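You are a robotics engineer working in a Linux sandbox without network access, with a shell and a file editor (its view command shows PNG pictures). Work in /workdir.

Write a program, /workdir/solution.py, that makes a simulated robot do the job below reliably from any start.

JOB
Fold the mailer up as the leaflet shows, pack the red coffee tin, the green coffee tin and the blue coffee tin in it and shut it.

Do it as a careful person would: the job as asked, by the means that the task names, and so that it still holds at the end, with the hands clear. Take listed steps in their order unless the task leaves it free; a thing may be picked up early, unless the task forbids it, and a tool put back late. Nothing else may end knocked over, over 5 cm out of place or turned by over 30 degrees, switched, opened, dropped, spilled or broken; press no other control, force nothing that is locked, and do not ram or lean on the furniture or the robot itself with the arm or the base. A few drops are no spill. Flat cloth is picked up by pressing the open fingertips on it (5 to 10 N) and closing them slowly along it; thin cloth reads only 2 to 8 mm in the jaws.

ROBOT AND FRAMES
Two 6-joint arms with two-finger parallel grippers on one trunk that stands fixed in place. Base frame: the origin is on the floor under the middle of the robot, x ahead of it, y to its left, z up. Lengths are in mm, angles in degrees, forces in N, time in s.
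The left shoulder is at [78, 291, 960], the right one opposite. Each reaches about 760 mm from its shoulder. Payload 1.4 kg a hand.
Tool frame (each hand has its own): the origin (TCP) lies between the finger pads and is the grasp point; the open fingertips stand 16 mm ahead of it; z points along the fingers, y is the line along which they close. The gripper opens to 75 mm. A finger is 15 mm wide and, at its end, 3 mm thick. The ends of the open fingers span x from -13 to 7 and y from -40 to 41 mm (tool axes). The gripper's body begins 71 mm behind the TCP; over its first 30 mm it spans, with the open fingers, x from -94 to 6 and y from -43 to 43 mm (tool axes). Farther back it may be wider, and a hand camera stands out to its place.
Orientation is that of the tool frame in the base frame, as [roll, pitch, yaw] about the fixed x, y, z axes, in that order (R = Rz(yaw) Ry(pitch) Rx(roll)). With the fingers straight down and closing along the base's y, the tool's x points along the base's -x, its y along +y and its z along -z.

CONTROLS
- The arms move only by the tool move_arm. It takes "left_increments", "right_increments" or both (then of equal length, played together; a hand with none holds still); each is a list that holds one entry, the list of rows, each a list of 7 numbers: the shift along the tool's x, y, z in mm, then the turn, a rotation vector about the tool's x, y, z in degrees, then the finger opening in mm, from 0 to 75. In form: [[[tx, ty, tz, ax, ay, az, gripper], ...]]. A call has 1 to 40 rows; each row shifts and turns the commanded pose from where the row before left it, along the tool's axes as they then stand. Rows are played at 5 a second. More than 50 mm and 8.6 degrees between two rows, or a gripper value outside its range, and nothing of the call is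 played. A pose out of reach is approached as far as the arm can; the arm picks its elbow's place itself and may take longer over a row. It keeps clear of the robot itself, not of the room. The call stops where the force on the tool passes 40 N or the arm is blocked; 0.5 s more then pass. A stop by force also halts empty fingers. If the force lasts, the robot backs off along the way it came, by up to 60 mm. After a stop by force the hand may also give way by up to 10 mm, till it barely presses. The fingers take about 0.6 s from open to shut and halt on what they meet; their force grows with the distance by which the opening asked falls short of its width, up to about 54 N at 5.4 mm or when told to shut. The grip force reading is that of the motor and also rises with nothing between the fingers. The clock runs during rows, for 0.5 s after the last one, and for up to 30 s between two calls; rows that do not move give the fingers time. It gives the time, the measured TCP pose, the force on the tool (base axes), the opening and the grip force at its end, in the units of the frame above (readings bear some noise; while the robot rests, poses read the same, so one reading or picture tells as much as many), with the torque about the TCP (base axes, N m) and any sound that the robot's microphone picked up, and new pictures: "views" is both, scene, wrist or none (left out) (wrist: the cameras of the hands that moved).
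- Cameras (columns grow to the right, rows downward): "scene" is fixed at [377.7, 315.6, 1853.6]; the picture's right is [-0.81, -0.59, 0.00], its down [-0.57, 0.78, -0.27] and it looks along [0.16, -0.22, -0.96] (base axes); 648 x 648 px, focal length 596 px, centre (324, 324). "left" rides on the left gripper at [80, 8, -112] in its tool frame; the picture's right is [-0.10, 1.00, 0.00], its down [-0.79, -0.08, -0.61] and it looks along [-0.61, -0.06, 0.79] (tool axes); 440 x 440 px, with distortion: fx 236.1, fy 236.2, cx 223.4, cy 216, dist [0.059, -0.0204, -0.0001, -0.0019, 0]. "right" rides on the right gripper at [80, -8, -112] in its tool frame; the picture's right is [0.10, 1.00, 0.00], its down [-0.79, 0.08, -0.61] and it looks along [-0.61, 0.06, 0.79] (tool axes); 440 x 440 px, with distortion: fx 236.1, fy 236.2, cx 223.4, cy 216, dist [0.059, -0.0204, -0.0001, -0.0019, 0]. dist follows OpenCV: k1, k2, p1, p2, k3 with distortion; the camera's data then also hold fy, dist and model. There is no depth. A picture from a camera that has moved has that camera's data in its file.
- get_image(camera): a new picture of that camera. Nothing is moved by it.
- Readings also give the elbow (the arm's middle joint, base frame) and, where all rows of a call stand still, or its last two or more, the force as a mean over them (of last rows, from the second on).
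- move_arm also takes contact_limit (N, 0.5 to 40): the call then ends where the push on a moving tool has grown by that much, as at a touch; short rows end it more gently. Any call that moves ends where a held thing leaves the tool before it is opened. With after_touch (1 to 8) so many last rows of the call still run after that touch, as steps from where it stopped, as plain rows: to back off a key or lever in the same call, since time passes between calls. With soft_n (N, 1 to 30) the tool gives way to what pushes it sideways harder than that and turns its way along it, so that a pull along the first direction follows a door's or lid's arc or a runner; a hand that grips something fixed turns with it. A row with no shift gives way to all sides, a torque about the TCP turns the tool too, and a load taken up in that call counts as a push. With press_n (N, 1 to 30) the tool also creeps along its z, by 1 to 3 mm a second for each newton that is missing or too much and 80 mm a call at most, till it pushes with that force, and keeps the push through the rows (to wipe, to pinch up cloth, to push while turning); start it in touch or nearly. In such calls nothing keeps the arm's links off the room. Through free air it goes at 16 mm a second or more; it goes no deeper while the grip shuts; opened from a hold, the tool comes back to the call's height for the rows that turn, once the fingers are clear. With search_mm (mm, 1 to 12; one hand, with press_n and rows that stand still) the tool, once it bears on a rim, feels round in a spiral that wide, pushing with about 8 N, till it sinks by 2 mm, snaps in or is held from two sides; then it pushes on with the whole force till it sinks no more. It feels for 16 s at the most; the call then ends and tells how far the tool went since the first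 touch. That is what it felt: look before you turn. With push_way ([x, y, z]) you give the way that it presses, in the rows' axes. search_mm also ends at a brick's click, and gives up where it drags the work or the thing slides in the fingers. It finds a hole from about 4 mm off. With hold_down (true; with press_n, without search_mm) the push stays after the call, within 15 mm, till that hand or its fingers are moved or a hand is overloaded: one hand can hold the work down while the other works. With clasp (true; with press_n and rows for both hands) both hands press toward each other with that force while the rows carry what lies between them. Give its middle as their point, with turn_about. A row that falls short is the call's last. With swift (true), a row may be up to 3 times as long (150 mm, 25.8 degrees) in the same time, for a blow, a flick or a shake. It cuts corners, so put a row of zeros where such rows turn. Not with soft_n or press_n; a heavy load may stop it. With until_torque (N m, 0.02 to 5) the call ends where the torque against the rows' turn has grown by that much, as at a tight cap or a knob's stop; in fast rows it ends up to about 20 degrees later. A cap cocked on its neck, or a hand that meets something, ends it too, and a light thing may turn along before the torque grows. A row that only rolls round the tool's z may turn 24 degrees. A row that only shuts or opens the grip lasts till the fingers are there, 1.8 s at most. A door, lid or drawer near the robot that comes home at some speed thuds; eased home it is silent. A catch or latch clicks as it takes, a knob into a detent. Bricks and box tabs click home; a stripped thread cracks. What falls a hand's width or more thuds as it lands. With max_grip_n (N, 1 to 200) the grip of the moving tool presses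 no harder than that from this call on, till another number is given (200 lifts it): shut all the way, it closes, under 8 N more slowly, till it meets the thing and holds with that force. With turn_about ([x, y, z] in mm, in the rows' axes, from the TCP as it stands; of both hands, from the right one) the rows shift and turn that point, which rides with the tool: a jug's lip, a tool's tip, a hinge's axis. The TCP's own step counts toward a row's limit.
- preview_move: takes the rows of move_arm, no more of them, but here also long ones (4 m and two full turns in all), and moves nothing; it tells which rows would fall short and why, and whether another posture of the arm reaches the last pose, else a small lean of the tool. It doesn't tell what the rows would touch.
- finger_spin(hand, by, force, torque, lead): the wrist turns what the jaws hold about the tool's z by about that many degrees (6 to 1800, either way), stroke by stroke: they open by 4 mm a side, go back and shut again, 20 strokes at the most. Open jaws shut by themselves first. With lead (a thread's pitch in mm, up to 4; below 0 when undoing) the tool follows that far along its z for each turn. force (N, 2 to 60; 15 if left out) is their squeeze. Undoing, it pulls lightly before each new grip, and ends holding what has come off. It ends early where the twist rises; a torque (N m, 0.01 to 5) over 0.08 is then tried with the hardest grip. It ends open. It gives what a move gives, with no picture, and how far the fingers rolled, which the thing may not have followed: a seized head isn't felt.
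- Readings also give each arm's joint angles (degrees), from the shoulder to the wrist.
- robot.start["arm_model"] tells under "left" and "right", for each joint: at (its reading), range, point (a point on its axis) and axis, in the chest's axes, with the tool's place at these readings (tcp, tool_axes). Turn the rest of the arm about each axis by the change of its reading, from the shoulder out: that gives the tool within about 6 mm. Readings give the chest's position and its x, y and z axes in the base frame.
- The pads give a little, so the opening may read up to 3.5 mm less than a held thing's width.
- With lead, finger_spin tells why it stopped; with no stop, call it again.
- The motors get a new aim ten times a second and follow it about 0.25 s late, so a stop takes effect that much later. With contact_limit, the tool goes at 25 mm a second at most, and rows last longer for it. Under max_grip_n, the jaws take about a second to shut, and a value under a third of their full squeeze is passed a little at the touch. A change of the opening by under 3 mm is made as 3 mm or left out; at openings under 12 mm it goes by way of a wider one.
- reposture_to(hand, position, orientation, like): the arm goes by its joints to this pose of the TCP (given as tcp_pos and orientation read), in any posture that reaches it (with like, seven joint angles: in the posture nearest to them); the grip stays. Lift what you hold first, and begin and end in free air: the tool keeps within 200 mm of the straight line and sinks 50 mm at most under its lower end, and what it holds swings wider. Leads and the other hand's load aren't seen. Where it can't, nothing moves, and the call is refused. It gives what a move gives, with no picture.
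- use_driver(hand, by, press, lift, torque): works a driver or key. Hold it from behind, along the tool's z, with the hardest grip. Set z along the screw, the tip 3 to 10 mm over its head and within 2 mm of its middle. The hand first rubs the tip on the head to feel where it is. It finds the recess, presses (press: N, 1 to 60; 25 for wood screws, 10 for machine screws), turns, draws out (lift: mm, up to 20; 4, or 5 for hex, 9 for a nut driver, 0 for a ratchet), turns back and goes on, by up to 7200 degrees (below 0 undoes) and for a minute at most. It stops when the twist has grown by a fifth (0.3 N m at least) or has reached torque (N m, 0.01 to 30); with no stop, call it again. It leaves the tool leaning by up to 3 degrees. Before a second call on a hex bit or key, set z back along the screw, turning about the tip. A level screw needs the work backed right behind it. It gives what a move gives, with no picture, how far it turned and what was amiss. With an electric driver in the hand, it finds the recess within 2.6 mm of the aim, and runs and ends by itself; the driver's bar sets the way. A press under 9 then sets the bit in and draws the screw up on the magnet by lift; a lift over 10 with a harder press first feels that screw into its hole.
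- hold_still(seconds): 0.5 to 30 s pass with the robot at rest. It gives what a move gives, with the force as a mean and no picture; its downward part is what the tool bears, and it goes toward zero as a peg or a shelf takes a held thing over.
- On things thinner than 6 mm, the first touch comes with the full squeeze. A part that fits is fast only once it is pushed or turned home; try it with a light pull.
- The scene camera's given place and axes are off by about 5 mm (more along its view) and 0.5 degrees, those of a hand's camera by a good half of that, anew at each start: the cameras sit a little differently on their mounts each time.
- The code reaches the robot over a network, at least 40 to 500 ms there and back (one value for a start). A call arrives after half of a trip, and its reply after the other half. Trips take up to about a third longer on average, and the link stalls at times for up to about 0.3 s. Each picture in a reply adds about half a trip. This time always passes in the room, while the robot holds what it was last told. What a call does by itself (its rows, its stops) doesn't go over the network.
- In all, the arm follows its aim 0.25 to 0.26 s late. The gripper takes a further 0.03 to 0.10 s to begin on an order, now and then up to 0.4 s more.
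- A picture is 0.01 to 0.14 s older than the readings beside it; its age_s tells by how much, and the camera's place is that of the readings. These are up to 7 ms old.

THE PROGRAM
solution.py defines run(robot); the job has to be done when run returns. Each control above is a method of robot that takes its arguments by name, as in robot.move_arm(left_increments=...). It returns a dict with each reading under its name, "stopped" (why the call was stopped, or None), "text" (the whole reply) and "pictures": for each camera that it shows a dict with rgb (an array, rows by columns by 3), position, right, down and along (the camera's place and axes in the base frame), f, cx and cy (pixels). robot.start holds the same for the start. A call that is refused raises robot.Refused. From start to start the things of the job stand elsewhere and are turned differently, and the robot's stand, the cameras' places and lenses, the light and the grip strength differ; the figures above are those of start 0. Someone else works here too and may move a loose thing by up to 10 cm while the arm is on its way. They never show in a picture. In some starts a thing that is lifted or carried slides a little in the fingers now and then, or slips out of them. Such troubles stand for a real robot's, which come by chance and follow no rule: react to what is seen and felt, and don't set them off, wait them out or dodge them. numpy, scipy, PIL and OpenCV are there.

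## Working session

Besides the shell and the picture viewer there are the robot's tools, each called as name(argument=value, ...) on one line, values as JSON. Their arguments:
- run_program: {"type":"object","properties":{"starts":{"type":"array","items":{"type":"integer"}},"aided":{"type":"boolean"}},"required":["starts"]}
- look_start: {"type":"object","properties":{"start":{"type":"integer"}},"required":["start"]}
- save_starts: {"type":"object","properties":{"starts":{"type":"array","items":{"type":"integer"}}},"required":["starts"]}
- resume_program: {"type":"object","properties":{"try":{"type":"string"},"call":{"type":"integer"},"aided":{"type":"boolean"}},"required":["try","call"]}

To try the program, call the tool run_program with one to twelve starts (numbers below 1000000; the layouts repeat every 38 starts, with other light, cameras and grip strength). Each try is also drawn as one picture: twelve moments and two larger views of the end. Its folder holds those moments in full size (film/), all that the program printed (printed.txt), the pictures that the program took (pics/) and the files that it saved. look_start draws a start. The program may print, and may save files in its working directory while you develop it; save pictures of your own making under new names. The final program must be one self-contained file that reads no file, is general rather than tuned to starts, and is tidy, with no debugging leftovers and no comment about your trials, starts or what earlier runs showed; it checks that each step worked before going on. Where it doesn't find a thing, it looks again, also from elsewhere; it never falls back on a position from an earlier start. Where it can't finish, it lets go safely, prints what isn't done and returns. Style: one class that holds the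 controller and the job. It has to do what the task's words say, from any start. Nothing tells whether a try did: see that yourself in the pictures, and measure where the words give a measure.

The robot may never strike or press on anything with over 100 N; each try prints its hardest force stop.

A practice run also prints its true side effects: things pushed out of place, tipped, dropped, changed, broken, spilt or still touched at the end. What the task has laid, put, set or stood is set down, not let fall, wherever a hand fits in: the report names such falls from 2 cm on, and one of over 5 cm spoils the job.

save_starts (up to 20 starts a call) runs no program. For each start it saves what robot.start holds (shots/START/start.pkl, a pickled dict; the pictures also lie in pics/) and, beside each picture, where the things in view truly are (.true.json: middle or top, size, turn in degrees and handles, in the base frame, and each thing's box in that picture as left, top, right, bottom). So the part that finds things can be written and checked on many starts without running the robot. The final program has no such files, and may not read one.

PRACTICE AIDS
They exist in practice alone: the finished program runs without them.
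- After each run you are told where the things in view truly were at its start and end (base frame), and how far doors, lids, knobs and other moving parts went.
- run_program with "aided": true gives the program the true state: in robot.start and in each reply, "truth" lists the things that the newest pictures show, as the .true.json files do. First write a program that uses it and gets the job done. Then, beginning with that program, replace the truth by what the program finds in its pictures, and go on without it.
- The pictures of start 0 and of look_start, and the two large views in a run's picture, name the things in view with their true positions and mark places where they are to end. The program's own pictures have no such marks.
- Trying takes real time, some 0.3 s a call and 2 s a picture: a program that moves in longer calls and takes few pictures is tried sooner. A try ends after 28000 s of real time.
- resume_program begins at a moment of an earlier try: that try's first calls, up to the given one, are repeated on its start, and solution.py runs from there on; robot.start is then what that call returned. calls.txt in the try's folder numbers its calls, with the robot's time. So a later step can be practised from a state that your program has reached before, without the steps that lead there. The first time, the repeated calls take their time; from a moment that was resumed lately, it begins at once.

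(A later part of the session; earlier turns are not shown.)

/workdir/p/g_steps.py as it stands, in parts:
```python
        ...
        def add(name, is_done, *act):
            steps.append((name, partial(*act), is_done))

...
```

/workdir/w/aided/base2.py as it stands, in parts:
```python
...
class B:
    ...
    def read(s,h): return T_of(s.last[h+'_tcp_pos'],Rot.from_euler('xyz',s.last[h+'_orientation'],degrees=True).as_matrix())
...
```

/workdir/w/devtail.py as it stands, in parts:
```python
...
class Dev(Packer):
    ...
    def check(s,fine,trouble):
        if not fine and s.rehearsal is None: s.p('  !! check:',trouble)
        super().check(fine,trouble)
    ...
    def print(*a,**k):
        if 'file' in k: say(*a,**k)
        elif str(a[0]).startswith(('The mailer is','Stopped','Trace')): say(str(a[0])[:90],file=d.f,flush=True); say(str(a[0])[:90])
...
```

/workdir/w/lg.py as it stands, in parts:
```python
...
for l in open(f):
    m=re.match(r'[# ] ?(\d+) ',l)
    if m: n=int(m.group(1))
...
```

run_program(starts=[14,13,0,5,2,7,9,12], aided=true)

```text
start 14: the program ran to its end; ended at 1347 s after 446 calls; force stops 0; side effects: none; picture: runs/053_start14/film.png
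truly, at the start (base frame, mm): mailer middle [353.0, 66.0, 741.0], turned -102.0 degrees; coffee tin middle [488.0, -280.0, 768.0], turned 64.0 degrees; mailer inside top [357.0, 65.0, 743.0], turned -102.0 degrees; coffee tin middle [579.0, -307.0, 768.0], turned 73.0 degrees; coffee tin middle [670.0, -334.0, 768.0], turned 82.0 degrees; mailer front wall middle [258.0, 86.0, 741.0], turned to 0.0 degrees (shut 90.0, open 0.0); mailer right front ear middle [231.0, -46.0, 741.0], turned to -0.0 degrees (shut 90.0, open 0.0); mailer right outer wall middle [324.0, -71.0, 741.0], turned to 0.0 degrees (shut 90.0, open 0.0); mailer right wall top middle [317.0, -106.0, 741.0], turned to 0.0 degrees (shut 90.0, open 0.0); mailer right inner wall middle [310.0, -139.0, 741.0], turned to 0.0 degrees (shut 90.0, open 0.0); mailer back wall middle [449.0, 45.0, 741.0], turned to -0.0 degrees (shut 90.0, open 0.0); mailer right back ear middle [420.0, -86.0, 741.0], turned to 0.0 degrees (shut 90.0, open 0.0); mailer left front ear middle [286.0, 217.0, 741.0], turned to -0.0 degrees (shut 90.0, open 0.0); mailer left outer wall middle [382.0, 202.0, 741.0], turned to 0.0 degrees (shut 90.0, open 0.0); mailer left wall top middle [389.0, 237.0, 741.0], turned to 0.0 degrees (shut 90.0, open 0.0); mailer left back ear middle [476.0, 177.0, 741.0], turned to 0.0 degrees (shut 90.0, open 0.0)
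truly, at the end (base frame, mm): mailer middle [375.0, 99.0, 741.0], turned -85.0 degrees; coffee tin middle [357.0, 155.0, 761.0], turned 150.0 degrees; mailer inside top [379.0, 99.0, 743.0], turned -85.0 degrees; coffee tin middle [376.0, 45.0, 761.0], turned 158.0 degrees; coffee tin middle [381.0, 101.0, 761.0], turned 161.0 degrees; mailer left lid wing middle [414.0, 194.0, 872.0], turned to 103.0 degrees (shut 90.0, open 0.0); mailer left wall top middle [366.0, 204.0, 805.0], turned to 80.4 degrees (shut 90.0, open 0.0); mailer left front ear middle [330.0, 200.0, 772.0], turned to 89.6 degrees (shut 90.0, open 0.0); mailer left outer wall middle [366.0, 207.0, 773.0], turned to 89.6 degrees (shut 90.0, open 0.0); mailer left inner wall middle [367.0, 200.0, 775.0], turned to 98.8 degrees (shut 90.0, open 0.0); mailer left back ear middle [403.0, 207.0, 772.0], turned to 89.6 degrees (shut 90.0, open 0.0); mailer tuck flap middle [448.0, 105.0, 962.0], turned to 0.6 degrees (shut 90.0, open 0.0)
truly, parts that move: mailer front wall turns from 90 (shut) to 0 (open) degrees: 0 at the start, 0 to 161.5 on the way, 89.5 at the end; mailer right front ear turns from 90 (shut) to 0 (open) degrees: -0 at the start, -78.7 to 168.9 on the way, 89.6 at the end; mailer right outer wall turns from 90 (shut) to 0 (open) degrees: 0 at the start, 0 to 90.4 on the way, 89.6 at the end; mailer right wall top turns from 90 (shut) to 0 (open) degrees: 0 at the start, -0.9 to 99 on the way, 80 at the end; mailer right inner wall turns from 90 (shut) to 0 (open) degrees: 0 at the start, 0 to 105 on the way, 99.2 at the end; mailer back wall turns from 90 (shut) to 0 (open) degrees: -0 at the start, -0 to 158.4 on the way, 89.2 at the end; mailer right back ear turns from 90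 (shut) to 0 (open) degrees: 0 at the start, -59.5 to 168.4 on the way, 89.6 at the end; mailer left front ear turns from 90 (shut) to 0 (open) degrees: -0 at the start, -78.7 to 164.4 on the way, 89.6 at the end
Stopped: could not fold the left wing. Not done: fold the left wing, fold the right wing,

start 13: the program ran to its end; ended at 1402 s after 462 calls; force stops 0; side effects: none; picture: runs/053_start13/film.png
truly, at the start (base frame, mm): mailer middle [360.0, 104.0, 741.0], turned -84.0 degrees; coffee tin middle [503.0, -294.0, 768.0], turned -121.0 degrees; mailer inside top [364.0, 105.0, 743.0], turned -84.0 degrees; coffee tin middle [416.0, -258.0, 768.0], turned -112.0 degrees; coffee tin middle [328.0, -222.0, 768.0], turned -103.0 degrees; mailer front wall middle [263.0, 95.0, 741.0], turned to 0.0 degrees (shut 90.0, open 0.0); sample board middle [416.0, -258.0, 745.0], turned -112.0 degrees; mailer right front ear middle [278.0, -39.0, 741.0], turned to -0.0 degrees (shut 90.0, open 0.0); mailer right inner wall middle [381.0, -104.0, 741.0], turned to 0.0 degrees (shut 90.0, open 0.0); mailer right outer wall middle [374.0, -35.0, 741.0], turned to 0.0 degrees (shut 90.0, open 0.0); mailer right wall top middle [378.0, -70.0, 741.0], turned to 0.0 degrees (shut 90.0, open 0.0); mailer left front ear middle [251.0, 229.0, 741.0], turned to -0.0 degrees (shut 90.0, open 0.0); mailer back wall middle [458.0, 114.0, 741.0], turned to -0.0 degrees (shut 90.0, open 0.0); mailer left outer wall middle [346.0, 244.0, 741.0], turned to 0.0 degrees (shut 90.0, open 0.0); mailer right back ear middle [470.0, -20.0, 741.0], turned to 0.0 degrees (shut 90.0, open 0.0); mailer left wall top middle [343.0, 278.0, 741.0], turned to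 0.0 degrees (shut 90.0, open 0.0)
truly, at the end (base frame, mm): mailer middle [382.0, 50.0, 741.0], turned -79.0 degrees; mailer inside top [385.0, 50.0, 743.0], turned -79.0 degrees; coffee tin middle [383.0, 51.0, 761.0], turned -47.0 degrees; sample board middle [416.0, -258.0, 745.0], turned -112.0 degrees; mailer left lid wing middle [368.0, 141.0, 840.0], turned to 101.7 degrees (shut 90.0, open 0.0); mailer left wall top middle [361.0, 153.0, 805.0], turned to 80.3 degrees (shut 90.0, open 0.0); mailer left outer wall middle [361.0, 156.0, 773.0], turned to 89.6 degrees (shut 90.0, open 0.0); mailer left inner wall middle [362.0, 149.0, 775.0], turned to 98.9 degrees (shut 90.0, open 0.0); mailer left front ear middle [325.0, 146.0, 772.0], turned to 89.6 degrees (shut 90.0, open 0.0); mailer tuck flap middle [337.0, 41.0, 894.0], turned to 68.0 degrees (shut 90.0, open 0.0); mailer lid middle [404.0, 54.0, 854.0], turned to 39.3 degrees (shut 90.0, open 0.0); mailer right wall top middle [402.0, -54.0, 805.0], turned to 80.4 degrees (shut 90.0, open 0.0); mailer right front ear middle [365.0, -61.0, 772.0], turned to 89.6 degrees (shut 90.0, open 0.0); mailer right outer wall middle [402.0, -57.0, 773.0], turned to 89.6 degrees (shut 90.0, open 0.0); mailer right inner wall middle [401.0, -50.0, 775.0], turned to 98.9 degrees (shut 90.0, open 0.0); mailer right back ear middle [437.0, -47.0, 771.0], turned to 89.6 degrees (shut 90.0, open 0.0)
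truly, parts that move: mailer front wall turns from 90 (shut) to 0 (open) degrees: 0 at the start, 0 to 161 on the way, 89.2 at the end; mailer right front ear turns from 90 (shut) to 0 (open) degrees: -0 at the start, -77 to 165.5 on the way, 89.6 at the end; mailer right inner wall turns from 90 (shut) to 0 (open) degrees: 0 at the start, 0 to 106.6 on the way, 98.9 at the end; mailer right outer wall turns from 90 (shut) to 0 (open) degrees: 0 at the start, -0.1 to 90.4 on the way, 89.6 at the end; mailer right wall top turns from 90 (shut) to 0 (open) degrees: 0 at the start, -0.9 to 99 on the way, 80.4 at the end; mailer left front ear turns from 90 (shut) to 0 (open) degrees: -0 at the start, -77 to 163 on the way, 89.6 at the end; mailer back wall turns from 90 (shut) to 0 (open) degrees: -0 at the start, -0.1 to 159.2 on the way, 91 at the end; mailer left outer wall turns from 90 (shut) to 0 (open) degrees: 0 at the start, -0.1 to 90.4 on the way, 89.6 at the end
The mailer is folded, packed and shut.

start 0: the program ran to its end; ended at 1255 s after 423 calls; force stops 1, the hardest at 40 N; side effects: none; picture: runs/053_start0/film.png
truly, at the start (base frame, mm): mailer middle [409.0, 267.0, 741.0], turned -108.0 degrees; coffee tin middle [682.0, -241.0, 768.0], turned -139.0 degrees; mailer inside top [413.0, 266.0, 743.0], turned -108.0 degrees; coffee tin middle [609.0, -180.0, 768.0], turned -130.0 degrees; coffee tin middle [536.0, -119.0, 768.0], turned -121.0 degrees; mailer right front ear middle [275.0, 169.0, 741.0], turned to -0.0 degrees (shut 90.0, open 0.0); mailer right outer wall middle [366.0, 134.0, 741.0], turned to 0.0 degrees (shut 90.0, open 0.0); mailer right wall top middle [355.0, 101.0, 741.0], turned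 to 0.0 degrees (shut 90.0, open 0.0); mailer right inner wall middle [344.0, 68.0, 741.0], turned to 0.0 degrees (shut 90.0, open 0.0); mailer front wall middle [316.0, 297.0, 741.0], turned to 0.0 degrees (shut 90.0, open 0.0); mailer right back ear middle [459.0, 109.0, 741.0], turned to 0.0 degrees (shut 90.0, open 0.0); mailer back wall middle [502.0, 237.0, 741.0], turned to -0.0 degrees (shut 90.0, open 0.0); mailer right lid wing middle [558.0, 92.0, 741.0], turned to 0.0 degrees (shut 90.0, open 0.0); mailer left front ear middle [358.0, 425.0, 741.0], turned to -0.0 degrees (shut 90.0, open 0.0); mailer left outer wall middle [452.0, 400.0, 741.0], turned to 0.0 degrees (shut 90.0, open 0.0); mailer lid middle [594.0, 207.0, 741.0], turned to 0.0 degrees (shut 90.0, open 0.0)
truly, at the end (base frame, mm): mailer middle [376.0, 55.0, 741.0], turned -82.0 degrees; mailer inside top [380.0, 56.0, 743.0], turned -82.0 degrees
truly, parts that move: mailer right front ear turns from 90 (shut) to 0 (open) degrees: -0 at the start, -78.7 to 167.2 on the way, 89.6 at the end; mailer right outer wall turns from 90 (shut) to 0 (open) degrees: 0 at the start, 0 to 91 on the way, 89.6 at the end; mailer right wall top turns from 90 (shut) to 0 (open) degrees: 0 at the start, -0.8 to 97 on the way, 80.3 at the end; mailer right inner wall turns from 90 (shut) to 0 (open) degrees: 0 at the start, 0 to 107.1 on the way, 98.9 at the end; mailer front wall turns from 90 (shut) to 0 (open) degrees: 0 at the start, 0 to 161.5 on the way, 89.2 at the end; mailer right back ear turns from 90 (shut) to 0 (open) degrees: 0 at the start, -62.9 to 170.7 on the way, 89.6 at the end; mailer back wall turns from 90 (shut) to 0 (open) degrees: -0 at the start, -0 to 159.7 on the way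, 91.2 at the end; mailer right lid wing turns from 90 (shut) to 0 (open) degrees: 0 at the start, -1.5 to 170 on the way, 89.1 at the end
The mailer is folded, packed and shut.

start 5: the program ran to its end; ended at 1768 s after 557 calls; force stops 1, the hardest at 40 N; side effects: none; picture: runs/053_start5/film.png
truly, at the start (base frame, mm): mailer middle [427.0, 172.0, 741.0], turned -98.0 degrees; coffee tin middle [607.0, -165.0, 768.0], turned -1.0 degrees; mailer inside top [431.0, 171.0, 743.0], turned -98.0 degrees; coffee tin middle [620.0, -259.0, 768.0], turned 8.0 degrees; coffee tin middle [633.0, -353.0, 768.0], turned 17.0 degrees; mailer right front ear middle [312.0, 52.0, 741.0], turned to -0.0 degrees (shut 90.0, open 0.0); mailer front wall middle [330.0, 185.0, 741.0], turned to 0.0 degrees (shut 90.0, open 0.0); mailer right outer wall middle [408.0, 33.0, 741.0], turned to 0.0 degrees (shut 90.0, open 0.0); mailer right wall top middle [403.0, -1.0, 741.0], turned to 0.0 degrees (shut 90.0, open 0.0); mailer right inner wall middle [398.0, -35.0, 741.0], turned to 0.0 degrees (shut 90.0, open 0.0); mailer right back ear middle [504.0, 25.0, 741.0], turned to 0.0 degrees (shut 90.0, open 0.0); mailer back wall middle [524.0, 158.0, 741.0], turned to -0.0 degrees (shut 90.0, open 0.0); mailer left front ear middle [350.0, 319.0, 741.0], turned to -0.0 degrees (shut 90.0, open 0.0); mailer left outer wall middle [446.0, 311.0, 741.0], turned to 0.0 degrees (shut 90.0, open 0.0); mailer left wall top middle [451.0, 345.0, 741.0], turned to 0.0 degrees (shut 90.0, open 0.0); mailer left back ear middle [541.0, 292.0, 741.0], turned to 0.0 degrees (shut 90.0, open 0.0)
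truly, at the end (base frame, mm): mailer middle [458.0, -1.0, 741.0], turned -114.0 degrees; mailer inside top [462.0, -3.0, 743.0], turned -114.0 degrees
truly, parts that move: mailer right front ear turns from 90 (shut) to 0 (open) degrees: -0 at the start, -78.8 to 164.5 on the way, 89.6 at the end; mailer front wall turns from 90 (shut) to 0 (open) degrees: 0 at the start, 0 to 161.5 on the way, 89.2 at the end; mailer right outer wall turns from 90 (shut) to 0 (open) degrees: 0 at the start, 0 to 90.5 on the way, 89.6 at the end; mailer right wall top turns from 90 (shut) to 0 (open) degrees: 0 at the start, -0.8 to 98 on the way, 80.4 at the end; mailer right inner wall turns from 90 (shut) to 0 (open) degrees: 0 at the start, 0 to 108.4 on the way, 98.9 at the end; mailer right back ear turns from 90 (shut) to 0 (open) degrees: 0 at the start, -68.1 to 171 on the way, 89.6 at the end; mailer back wall turns from 90 (shut) to 0 (open) degrees: -0 at the start, -0 to 161.2 on the way, 91.1 at the end; mailer left front ear turns from 90 (shut) to 0 (open) degrees: -0 at the start, -78.8 to 165.7 on the way, 89.6 at the end
Stopped: could not shut the lid. Not done: shut the lid.

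start 2: the program ran to its end; ended at 872 s after 265 calls; force stops 1, the hardest at 44 N; side effects: none; picture: runs/053_start2/film.png
truly, at the start (base frame, mm): mailer middle [349.0, 216.0, 741.0], turned -109.0 degrees; coffee tin middle [559.0, -70.0, 768.0], turned 0.0 degrees; mailer inside top [353.0, 215.0, 743.0], turned -109.0 degrees; coffee tin middle [574.0, -164.0, 768.0], turned 9.0 degrees; coffee tin middle [589.0, -258.0, 768.0], turned 18.0 degrees; mailer back wall middle [442.0, 184.0, 741.0], turned to -0.0 degrees (shut 90.0, open 0.0); mailer right outer wall middle [303.0, 84.0, 741.0], turned to 0.0 degrees (shut 90.0, open 0.0); mailer right back ear middle [396.0, 57.0, 741.0], turned to 0.0 degrees (shut 90.0, open 0.0); mailer right wall top middle [292.0, 51.0, 741.0], turned to 0.0 degrees (shut 90.0, open 0.0); mailer front wall middle [257.0, 248.0, 741.0], turned to 0.0 degrees (shut 90.0, open 0.0); mailer right front ear middle [213.0, 120.0, 741.0], turned to -0.0 degrees (shut 90.0, open 0.0); mailer right inner wall middle [281.0, 18.0, 741.0], turned to 0.0 degrees (shut 90.0, open 0.0); mailer lid middle [533.0, 152.0, 741.0], turned to 0.0 degrees (shut 90.0, open 0.0); mailer right lid wing middle [495.0, 38.0, 741.0], turned to 0.0 degrees (shut 90.0, open 0.0); mailer left outer wall middle [395.0, 348.0, 741.0], turned to 0.0 degrees (shut 90.0, open 0.0); mailer left back ear middle [485.0, 312.0, 741.0], turned to 0.0 degrees (shut 90.0, open 0.0)
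truly, at the end (base frame, mm): mailer middle [389.0, 7.0, 741.0], turned -100.0 degrees; coffee tin middle [559.0, -70.0, 768.0], turned 0.0 degrees; mailer inside top [393.0, 6.0, 743.0], turned -100.0 degrees; coffee tin middle [574.0, -164.0, 768.0], turned 9.0 degrees; coffee tin middle [589.0, -258.0, 768.0], turned 18.0 degrees; mailer right inner wall middle [354.0, -198.0, 750.0], turned to 15.3 degrees (shut 90.0, open 0.0); mailer left front ear middle [326.0, 147.0, 772.0], turned to -39.6 degrees (shut 90.0, open 0.0)
truly, parts that move: mailer back wall turns from 90 (shut) to 0 (open) degrees: -0 at the start, -0.1 to 161 on the way, 85.4 at the end; mailer right outer wall turns from 90 (shut) to 0 (open) degrees: 0 at the start, 0 to 0.4 on the way, 0.2 at the end; mailer right back ear turns from 90 (shut) to 0 (open) degrees: 0 at the start, -70.3 to 0 on the way, -60 at the end; mailer right wall top turns from 90 (shut) to 0 (open) degrees: 0 at the start, -0.7 to 0.5 on the way, 0.5 at the end; mailer front wall turns from 90 (shut) to 0 (open) degrees: 0 at the start, 0 to 161.5 on the way, 89.4 at the end; mailer right front ear turns from 90 (shut) to 0 (open) degrees: -0 at the start, -78.7 to 1.3 on the way, -39.6 at the end; mailer right inner wall turns from 90 (shut) to 0 (open) degrees: 0 at the start, 0 to 40.5 on the way, 15.3 at the end; mailer lid turns from 90 (shut) to 0 (open) degrees: 0 at the start, 0 to 11.4 on the way, 0.2 at the end
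Stopped: could not fold the right back ear. Not done: fold the right back ear, fold the ri

start 7: the program ran to its end; ended at 1782 s after 532 calls; force stops 9, the hardest at 54 N; side effects: none; picture: runs/053_start7/film.png
truly, at the start (base frame, mm): mailer middle [438.0, 159.0, 741.0], turned -124.0 degrees; coffee tin middle [489.0, -203.0, 768.0], turned -55.0 degrees; mailer inside top [441.0, 157.0, 743.0], turned -124.0 degrees; coffee tin middle [421.0, -269.0, 768.0], turned -46.0 degrees; coffee tin middle [352.0, -335.0, 768.0], turned -37.0 degrees; mailer right front ear middle [283.0, 100.0, 741.0], turned to -0.0 degrees (shut 90.0, open 0.0); mailer right wall top middle [341.0, 13.0, 741.0], turned to 0.0 degrees (shut 90.0, open 0.0); mailer right inner wall middle [322.0, -15.0, 741.0], turned to 0.0 degrees (shut 90.0, open 0.0); mailer right outer wall middle [360.0, 42.0, 741.0], turned to 0.0 degrees (shut 90.0, open 0.0); mailer front wall middle [356.0, 213.0, 741.0], turned to 0.0 degrees (shut 90.0, open 0.0); mailer right back ear middle [444.0, -7.0, 741.0], turned to 0.0 degrees (shut 90.0, open 0.0); mailer back wall middle [520.0, 105.0, 741.0], turned to -0.0 degrees (shut 90.0, open 0.0); mailer right lid wing middle [534.0, -50.0, 741.0], turned to 0.0 degrees (shut 90.0, open 0.0); sample board middle [421.0, -269.0, 745.0], turned -46.0 degrees; mailer left front ear middle [432.0, 325.0, 741.0], turned to -0.0 degrees (shut 90.0, open 0.0); mailer lid middle [600.0, 51.0, 741.0], turned to 0.0 degrees (shut 90.0, open 0.0)
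truly, at the end (base frame, mm): mailer middle [418.0, 11.0, 741.0], turned -85.0 degrees; coffee tin middle [493.0, -210.0, 768.0], turned -57.0 degrees; mailer inside top [422.0, 12.0, 743.0], turned -85.0 degrees; coffee tin middle [422.0, -274.0, 768.0], turned -48.0 degrees; coffee tin middle [352.0, -338.0, 768.0], turned -39.0 degrees; sample board middle [422.0, -275.0, 745.0], turned -48.0 degrees; mailer left inner wall middle [407.0, 147.0, 824.0], turned to 56.5 degrees (shut 90.0, open 0.0); mailer left wall top middle [406.0, 160.0, 794.0], turned to 9.3 degrees (shut 90.0, open 0.0)
truly, parts that move: mailer right front ear turns from 90 (shut) to 0 (open) degrees: -0 at the start, -77.2 to 167.5 on the way, 86.2 at the end; mailer right wall top turns from 90 (shut) to 0 (open) degrees: 0 at the start, -4.6 to 60.6 on the way, 3.6 at the end; mailer right inner wall turns from 90 (shut) to 0 (open) degrees: 0 at the start, 0 to 144.8 on the way, 85.3 at the end; mailer right outer wall turns from 90 (shut) to 0 (open) degrees: 0 at the start, -0.1 to 90.6 on the way, 49.1 at the end; mailer front wall turns from 90 (shut) to 0 (open) degrees: 0 at the start, 0 to 161 on the way, 88 at the end; mailer right back ear turns from 90 (shut) to 0 (open) degrees: 0 at the start, -69.4 to 172 on the way, 88.5 at the end; mailer back wall turns from 90 (shut) to 0 (open) degrees: -0 at the start, -0.2 to 161.2 on the way, 73 at the end; mailer right lid wing turns from 90 (shut) to 0 (open) degrees: 0 at the start, 0 to 14.7 on the way, 7 at the end
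Stopped: could not lock the left side. Not done: lock the left side, pack the red tin, pac

start 9: the program ran to its end; ended at 408 s after 151 calls; force stops 1, the hardest at 42 N; side effects: none; picture: runs/053_start9/film.png
truly, at the start (base frame, mm): mailer middle [425.0, 66.0, 741.0], turned -107.0 degrees; coffee tin middle [693.0, -273.0, 768.0], turned -113.0 degrees; mailer inside top [429.0, 65.0, 743.0], turned -107.0 degrees; coffee tin middle [601.0, -249.0, 768.0], turned -104.0 degrees; coffee tin middle [509.0, -226.0, 768.0], turned -95.0 degrees; mailer front wall middle [331.0, 95.0, 741.0], turned to 0.0 degrees (shut 90.0, open 0.0); mailer right front ear middle [292.0, -34.0, 741.0], turned to -0.0 degrees (shut 90.0, open 0.0); mailer right inner wall middle [363.0, -134.0, 741.0], turned to 0.0 degrees (shut 90.0, open 0.0); mailer right wall top middle [373.0, -101.0, 741.0], turned to 0.0 degrees (shut 90.0, open 0.0); mailer right outer wall middle [383.0, -68.0, 741.0], turned to 0.0 degrees (shut 90.0, open 0.0); mailer left front ear middle [372.0, 223.0, 741.0], turned to -0.0 degrees (shut 90.0, open 0.0); mailer right back ear middle [477.0, -91.0, 741.0], turned to 0.0 degrees (shut 90.0, open 0.0); mailer left outer wall middle [466.0, 200.0, 741.0], turned to 0.0 degrees (shut 90.0, open 0.0); mailer back wall middle [519.0, 37.0, 741.0], turned to -0.0 degrees (shut 90.0, open 0.0); mailer left wall top middle [476.0, 233.0, 741.0], turned to 0.0 degrees (shut 90.0, open 0.0); sample board middle [601.0, -249.0, 745.0], turned -104.0 degrees
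truly, at the end (base frame, mm): mailer middle [414.0, 123.0, 742.0], turned -80.0 degrees; coffee tin middle [693.0, -273.0, 768.0], turned -113.0 degrees; mailer inside top [418.0, 124.0, 743.0], turned -80.0 degrees; coffee tin middle [601.0, -249.0, 768.0], turned -104.0 degrees; coffee tin middle [509.0, -226.0, 768.0], turned -95.0 degrees; mailer left inner wall middle [378.0, 329.0, 742.0], turned to -0.0 degrees (shut 90.0, open 0.0); mailer left front ear middle [296.0, 239.0, 742.0], turned to 0.3 degrees (shut 90.0, open 0.0); mailer left wall top middle [384.0, 295.0, 742.0], turned to 0.1 degrees (shut 90.0, open 0.0); mailer left outer wall middle [390.0, 261.0, 742.0], turned to 0.0 degrees (shut 90.0, open 0.0)
truly, parts that move: mailer front wall turns from 90 (shut) to 0 (open) degrees: 0 at the start, 0 to 0.1 on the way, 0 at the end; mailer right front ear turns from 90 (shut) to 0 (open) degrees: -0 at the start, -0 to -0 on the way, 0 at the end; mailer right inner wall turns from 90 (shut) to 0 (open) degrees: 0 at the start, 0 to 41.7 on the way, 11.8 at the end; mailer right wall top turns from 90 (shut) to 0 (open) degrees: 0 at the start, -0.9 to 0.1 on the way, -0.8 at the end; mailer right outer wall turns from 90 (shut) to 0 (open) degrees: 0 at the start, -0.1 to 0.1 on the way, 0.1 at the end; mailer left front ear turns from 90 (shut) to 0 (open) degrees: -0 at the start, -0 to 0.3 on the way, 0.3 at the end; mailer right back ear turns from 90 (shut) to 0 (open) degrees: 0 at the start, 0 to 0 on the way, 0 at the end; mailer left outer wall turns from 90 (shut) to 0 (open) degrees: 0 at the start, 0 to 0.1 on the way, 0 at the end
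Stopped: could not lift the front edge. Not done: lift the front edge, lift the left inner

start 12: the program ran to its end; ended at 678 s after 221 calls; force stops 0; side effects: none; picture: runs/053_start12/film.png
truly, at the start (base frame, mm): mailer middle [311.0, 134.0, 741.0], turned -116.0 degrees; coffee tin middle [443.0, -227.0, 768.0], turned 83.0 degrees; mailer inside top [314.0, 132.0, 743.0], turned -116.0 degrees; coffee tin middle [538.0, -223.0, 768.0], turned 92.0 degrees; coffee tin middle [633.0, -220.0, 768.0], turned 101.0 degrees; mailer back wall middle [399.0, 91.0, 741.0], turned to -0.0 degrees (shut 90.0, open 0.0); mailer right outer wall middle [250.0, 8.0, 741.0], turned to 0.0 degrees (shut 90.0, open 0.0); mailer front wall middle [223.0, 177.0, 741.0], turned to 0.0 degrees (shut 90.0, open 0.0); mailer right back ear middle [339.0, -30.0, 741.0], turned to 0.0 degrees (shut 90.0, open 0.0); mailer right wall top middle [234.0, -23.0, 741.0], turned to 0.0 degrees (shut 90.0, open 0.0); mailer left outer wall middle [372.0, 260.0, 741.0], turned to 0.0 degrees (shut 90.0, open 0.0); mailer lid middle [486.0, 49.0, 741.0], turned to 0.0 degrees (shut 90.0, open 0.0); mailer left back ear middle [457.0, 213.0, 741.0], turned to 0.0 degrees (shut 90.0, open 0.0); mailer right inner wall middle [220.0, -54.0, 741.0], turned to 0.0 degrees (shut 90.0, open 0.0); mailer left front ear middle [283.0, 297.0, 741.0], turned to -0.0 degrees (shut 90.0, open 0.0); mailer right lid wing middle [435.0, -60.0, 741.0], turned to 0.0 degrees (shut 90.0, open 0.0)
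truly, at the end (base frame, mm): mailer middle [406.0, 150.0, 742.0], turned -83.0 degrees; coffee tin middle [443.0, -227.0, 768.0], turned 83.0 degrees; mailer inside top [410.0, 151.0, 744.0], turned -83.0 degrees; coffee tin middle [538.0, -223.0, 768.0], turned 92.0 degrees; coffee tin middle [633.0, -220.0, 768.0], turned 101.0 degrees; mailer front wall middle [311.0, 138.0, 749.0], turned to 15.0 degrees (shut 90.0, open 0.0); mailer tuck flap middle [517.0, 165.0, 959.0], turned to 0.1 degrees (shut 90.0, open 0.0); mailer lid middle [498.0, 162.0, 868.0], turned to -1.7 degrees (shut 90.0, open 0.0); mailer right front ear middle [329.0, 4.0, 750.0], turned to 1.1 degrees (shut 90.0, open 0.0); mailer left front ear middle [294.0, 271.0, 749.0], turned to 0.0 degrees (shut 90.0, open 0.0); mailer left lid wing middle [474.0, 279.0, 872.0], turned to 23.2 degrees (shut 90.0, open 0.0); mailer right lid wing middle [514.0, 43.0, 870.0], turned to 0.0 degrees (shut 90.0, open 0.0); mailer back wall middle [478.0, 160.0, 774.0], turned to 78.8 degrees (shut 90.0, open 0.0); mailer right outer wall middle [425.0, 11.0, 742.0], turned to -0.2 degrees (shut 90.0, open 0.0); mailer left outer wall middle [388.0, 289.0, 742.0], turned to 0.1 degrees (shut 90.0, open 0.0); mailer right wall top middle [429.0, -23.0, 742.0], turned to 0.3 degrees (shut 90.0, open 0.0)
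truly, parts that move: mailer back wall turns from 90 (shut) to 0 (open) degrees: -0 at the start, -0 to 160.9 on the way, 78.8 at the end; mailer right outer wall turns from 90 (shut) to 0 (open) degrees: 0 at the start, -0.2 to 0.1 on the way, -0.2 at the end; mailer front wall turns from 90 (shut) to 0 (open) degrees: 0 at the start, 0 to 40.3 on the way, 15 at the end; mailer right back ear turns from 90 (shut) to 0 (open) degrees: 0 at the start, -72.6 to 0 on the way, -35.2 at the end; mailer right wall top turns from 90 (shut) to 0 (open) degrees: 0 at the start, -0.4 to 0.3 on the way, 0.3 at the end; mailer left outer wall turns from 90 (shut) to 0 (open) degrees: 0 at the start, 0 to 0.1 on the way, 0.1 at the end; mailer lid turns from 90 (shut) to 0 (open) degrees: 0 at the start, -1.7 to 10.3 on the way, -1.7 at the end; mailer left back ear turns from 90 (shut) to 0 (open) degrees: 0 at the start, -69.3 to 0.1 on the way, -33.2 at the end
Stopped: could not raise the front wall. Not done: raise the front wall, fold the right ba
```

```bash
cd /workdir; cat > w/sum.py <<'E'
"""sum.py run [starts] : one paragraph per try"""
import sys,glob,re,os
for f in sorted(glob.glob(f'/workdir/runs/{sys.argv[1]}_start*/log.txt'),key=lambda f:int(re.search(r'start(\d+)',f).group(1))):
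    st=re.search(r'start(\d+)',f).group(1)
    if sys.argv[2:] and st not in sys.argv[2:]: continue
    out=[]; n=0; seen=set(); name=None; extra=[]
    def flush():
        if name and extra: out.append(f'{name}@{n0}'+' '.join(extra))
    for l in open(f):
        m=re.match(r'[# ] ?(\d+) ',l)
        if m: n=int(m.group(1))
        if l.startswith('=='):
            flush(); name=re.sub(r'\b(the|fold|wall|edge|tin|side)\b ?','',l[3:].strip()).strip(); n0=n; extra=['*'] if name in seen else []; seen.add(name)
        elif 'station' in l: extra.append('>'+l.split('station')[1].strip().replace(' ',','))
        elif '!! check' in l: extra.append('!'+re.sub(r'stopped in row |the force on the tool passed its limit at |\(the read.*|; the comm.*|the | hand','',l.split('check:')[1].strip()))
        elif l.startswith(('Stopped','The mailer','Trace')): flush(); name=None; out.append(l.strip()[:45].upper())
    print(st,':','; '.join(out),f'({n})')
E
python3 w/sum.py 053; ls -l --time-style=+%T runs/053_start*/log.txt | awk '{print $6}' | tr '\n' ' '
```

```text
0 : lift right inner@33>[390,210,-75] >[390,210,-75]; lift front@70!1 (left): 40 N ; lift front@82*; square back@213>[380,0.0,-100]; lock right@241>[370,60,-90]; pack red@317*; tuck flap@383>[380,60,-80]; THE MAILER IS FOLDED, PACKED AND SHUT. (423)
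2 : lift right inner@35>[370,220,-70]; lift front@61!7 (left): 44 N ; lift front@75*; raise front@144>[400,240,-75]; right back ear@171>[390,0.0,-100]; right back ear@191*; right back ear@203*; right back ear@215*; right back ear@227*; right back ear@239*; right back ear@251*; right back ear@263*; STOPPED: COULD NOT FOLD THE RIGHT BACK EAR. N (265)
5 : lift right inner@32>[400,180,-75] >[400,180,-75]; square back@200>[370,40,-95]; tuck flap@353>[390,60,-80] !out of reach; tuck flap@368*; shut lid@400*; shut lid@418*; shut lid@436*; shut lid@454* >[430,10,-100] >[430,10,-100] >[430,10,-100] >[430,10,-100]; shut lid@504* >[440,0.0,-105] >[440,0.0,-105] !4 (left): 40 N ; shut lid@529* >[440,0.0,-105]; shut lid@555*; STOPPED: COULD NOT SHUT THE LID. NOT DONE: SH (557)
7 : lift right inner@32>[390,160,-75] >[400,140,-80]; lift front@72!2 (left): 42 N ; lift front@88*; raise front@156!4 (left): arm was blocked (forearm on something outside); raise front@166*; square back@231>[380,170,-85]; square back@307*; square front@317*; lock right@327* !8 (right): 40 N ; lock left@354>[410,20,-85] !4 (left): 41 N ; lock left@390* !5 (left): 44 N ; lock left@410* >[410,20,-85] !4 (right): 40 N ; lock left@436* !12 (left): 48 N ; lock left@457* >[410,20,-85] !5 (left): 40 N ; lock left@485* !4 (left): 40 N ; lock left@503* >[410,20,-85] !5 (left): 54 N ; lock left@530*; STOPPED: COULD NOT LOCK THE LEFT SIDE. NOT DO (532)
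9 : lift right inner@32>[410,120,-80]; lift front@60!edge slipped from fingers; lift front@72* !edge slipped from fingers; lift front@85* !2 (left): 42 N ; lift front@99* !edge slipped from fingers; lift front@112* !edge slipped from fingers; lift front@125* !edge was missed; lift front@137* !edge slipped from fingers; lift front@150*; STOPPED: COULD NOT LIFT THE FRONT EDGE. NOT D (151)
12 : lift right inner@50>[370,110,-70]; raise front@148>[430,150,-90] >[430,150,-90] >[430,150,-90] !out of reach; raise front@183* !out of reach; raise front@189* !out of reach; raise front@195* !out of reach; raise front@201* !out of reach; raise front@207* !out of reach; raise front@213* !out of reach; raise front@219*; STOPPED: COULD NOT RAISE THE FRONT WALL. NOT  (221)
13 : lift right inner@32>[380,150,-70]; left front ear@178>[390,90,-85]; lock right@218>[400,70,-75]; left wing@335*; left wing@350*; left wing@365*; left wing@380*; tuck flap@410>[390,60,-80]; shut lid@432>[380,40,-80]; THE MAILER IS FOLDED, PACKED AND SHUT. (462)
14 : lift right inner@32>[400,130,-80]; lift front@60!edge was missed; lift front@73* >[400,130,-80]; square back@217>[370,90,-85]; left wing@354*; left wing@369*; left wing@384*; left wing@399*; left wing@414*; left wing@429*; left wing@444*; STOPPED: COULD NOT FOLD THE LEFT WING. NOT DO (446)
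01:20:28 01:07:46 01:23:42 01:22:23 01:11:49 01:30:17 01:31:45 01:03:38 
```

```bash
cd /workdir && wc -l p/*.py && ls w | head -100 && ls runs | tail -20
```

```text
  196 p/a_geometry.py
  233 p/b_vision.py
   96 p/c_things.py
  124 p/d_arms.py
  251 p/e_control.py
  289 p/f_look.py
  565 p/g_steps.py
 1754 total
aided
base0.py
base1.py
base2.py
build.py
cal.pkl
calx.pkl
crop.py
dev.py
devtail.py
ed.py
env.py
feas.py
feas2.py
flat.py
geo.py
job.py
job_a.py
kin.py
lay.pkl
lay.py
leaf.pkl
leaf.png
leaf.py
lg.py
lg.sh
m.png
mk.sh
mock.py
mock2.py
model.py
mont.py
ov.py
ov0.png
ov1.png
ov2.png
ov3.png
ovx.png
p_bak7
r0.png
rect.py
res.py
s0.png
steps1.py
steps2.py
steps3.py
steps4.py
sum.py
t1.py
t10.py
t2.py
t3.py
t4.py
t5.py
t6.py
t7.py
t8.py
t9.py
v1.py
v2.py
v3.py
046_start14
047_start14
048_start14
049_start14
050_start0
050_start13
050_start14
051_start0
051_start13
051_start14
051_start5
052_start13
053_start0
053_start12
053_start13
053_start14
053_start2
053_start5
053_start7
053_start9
```

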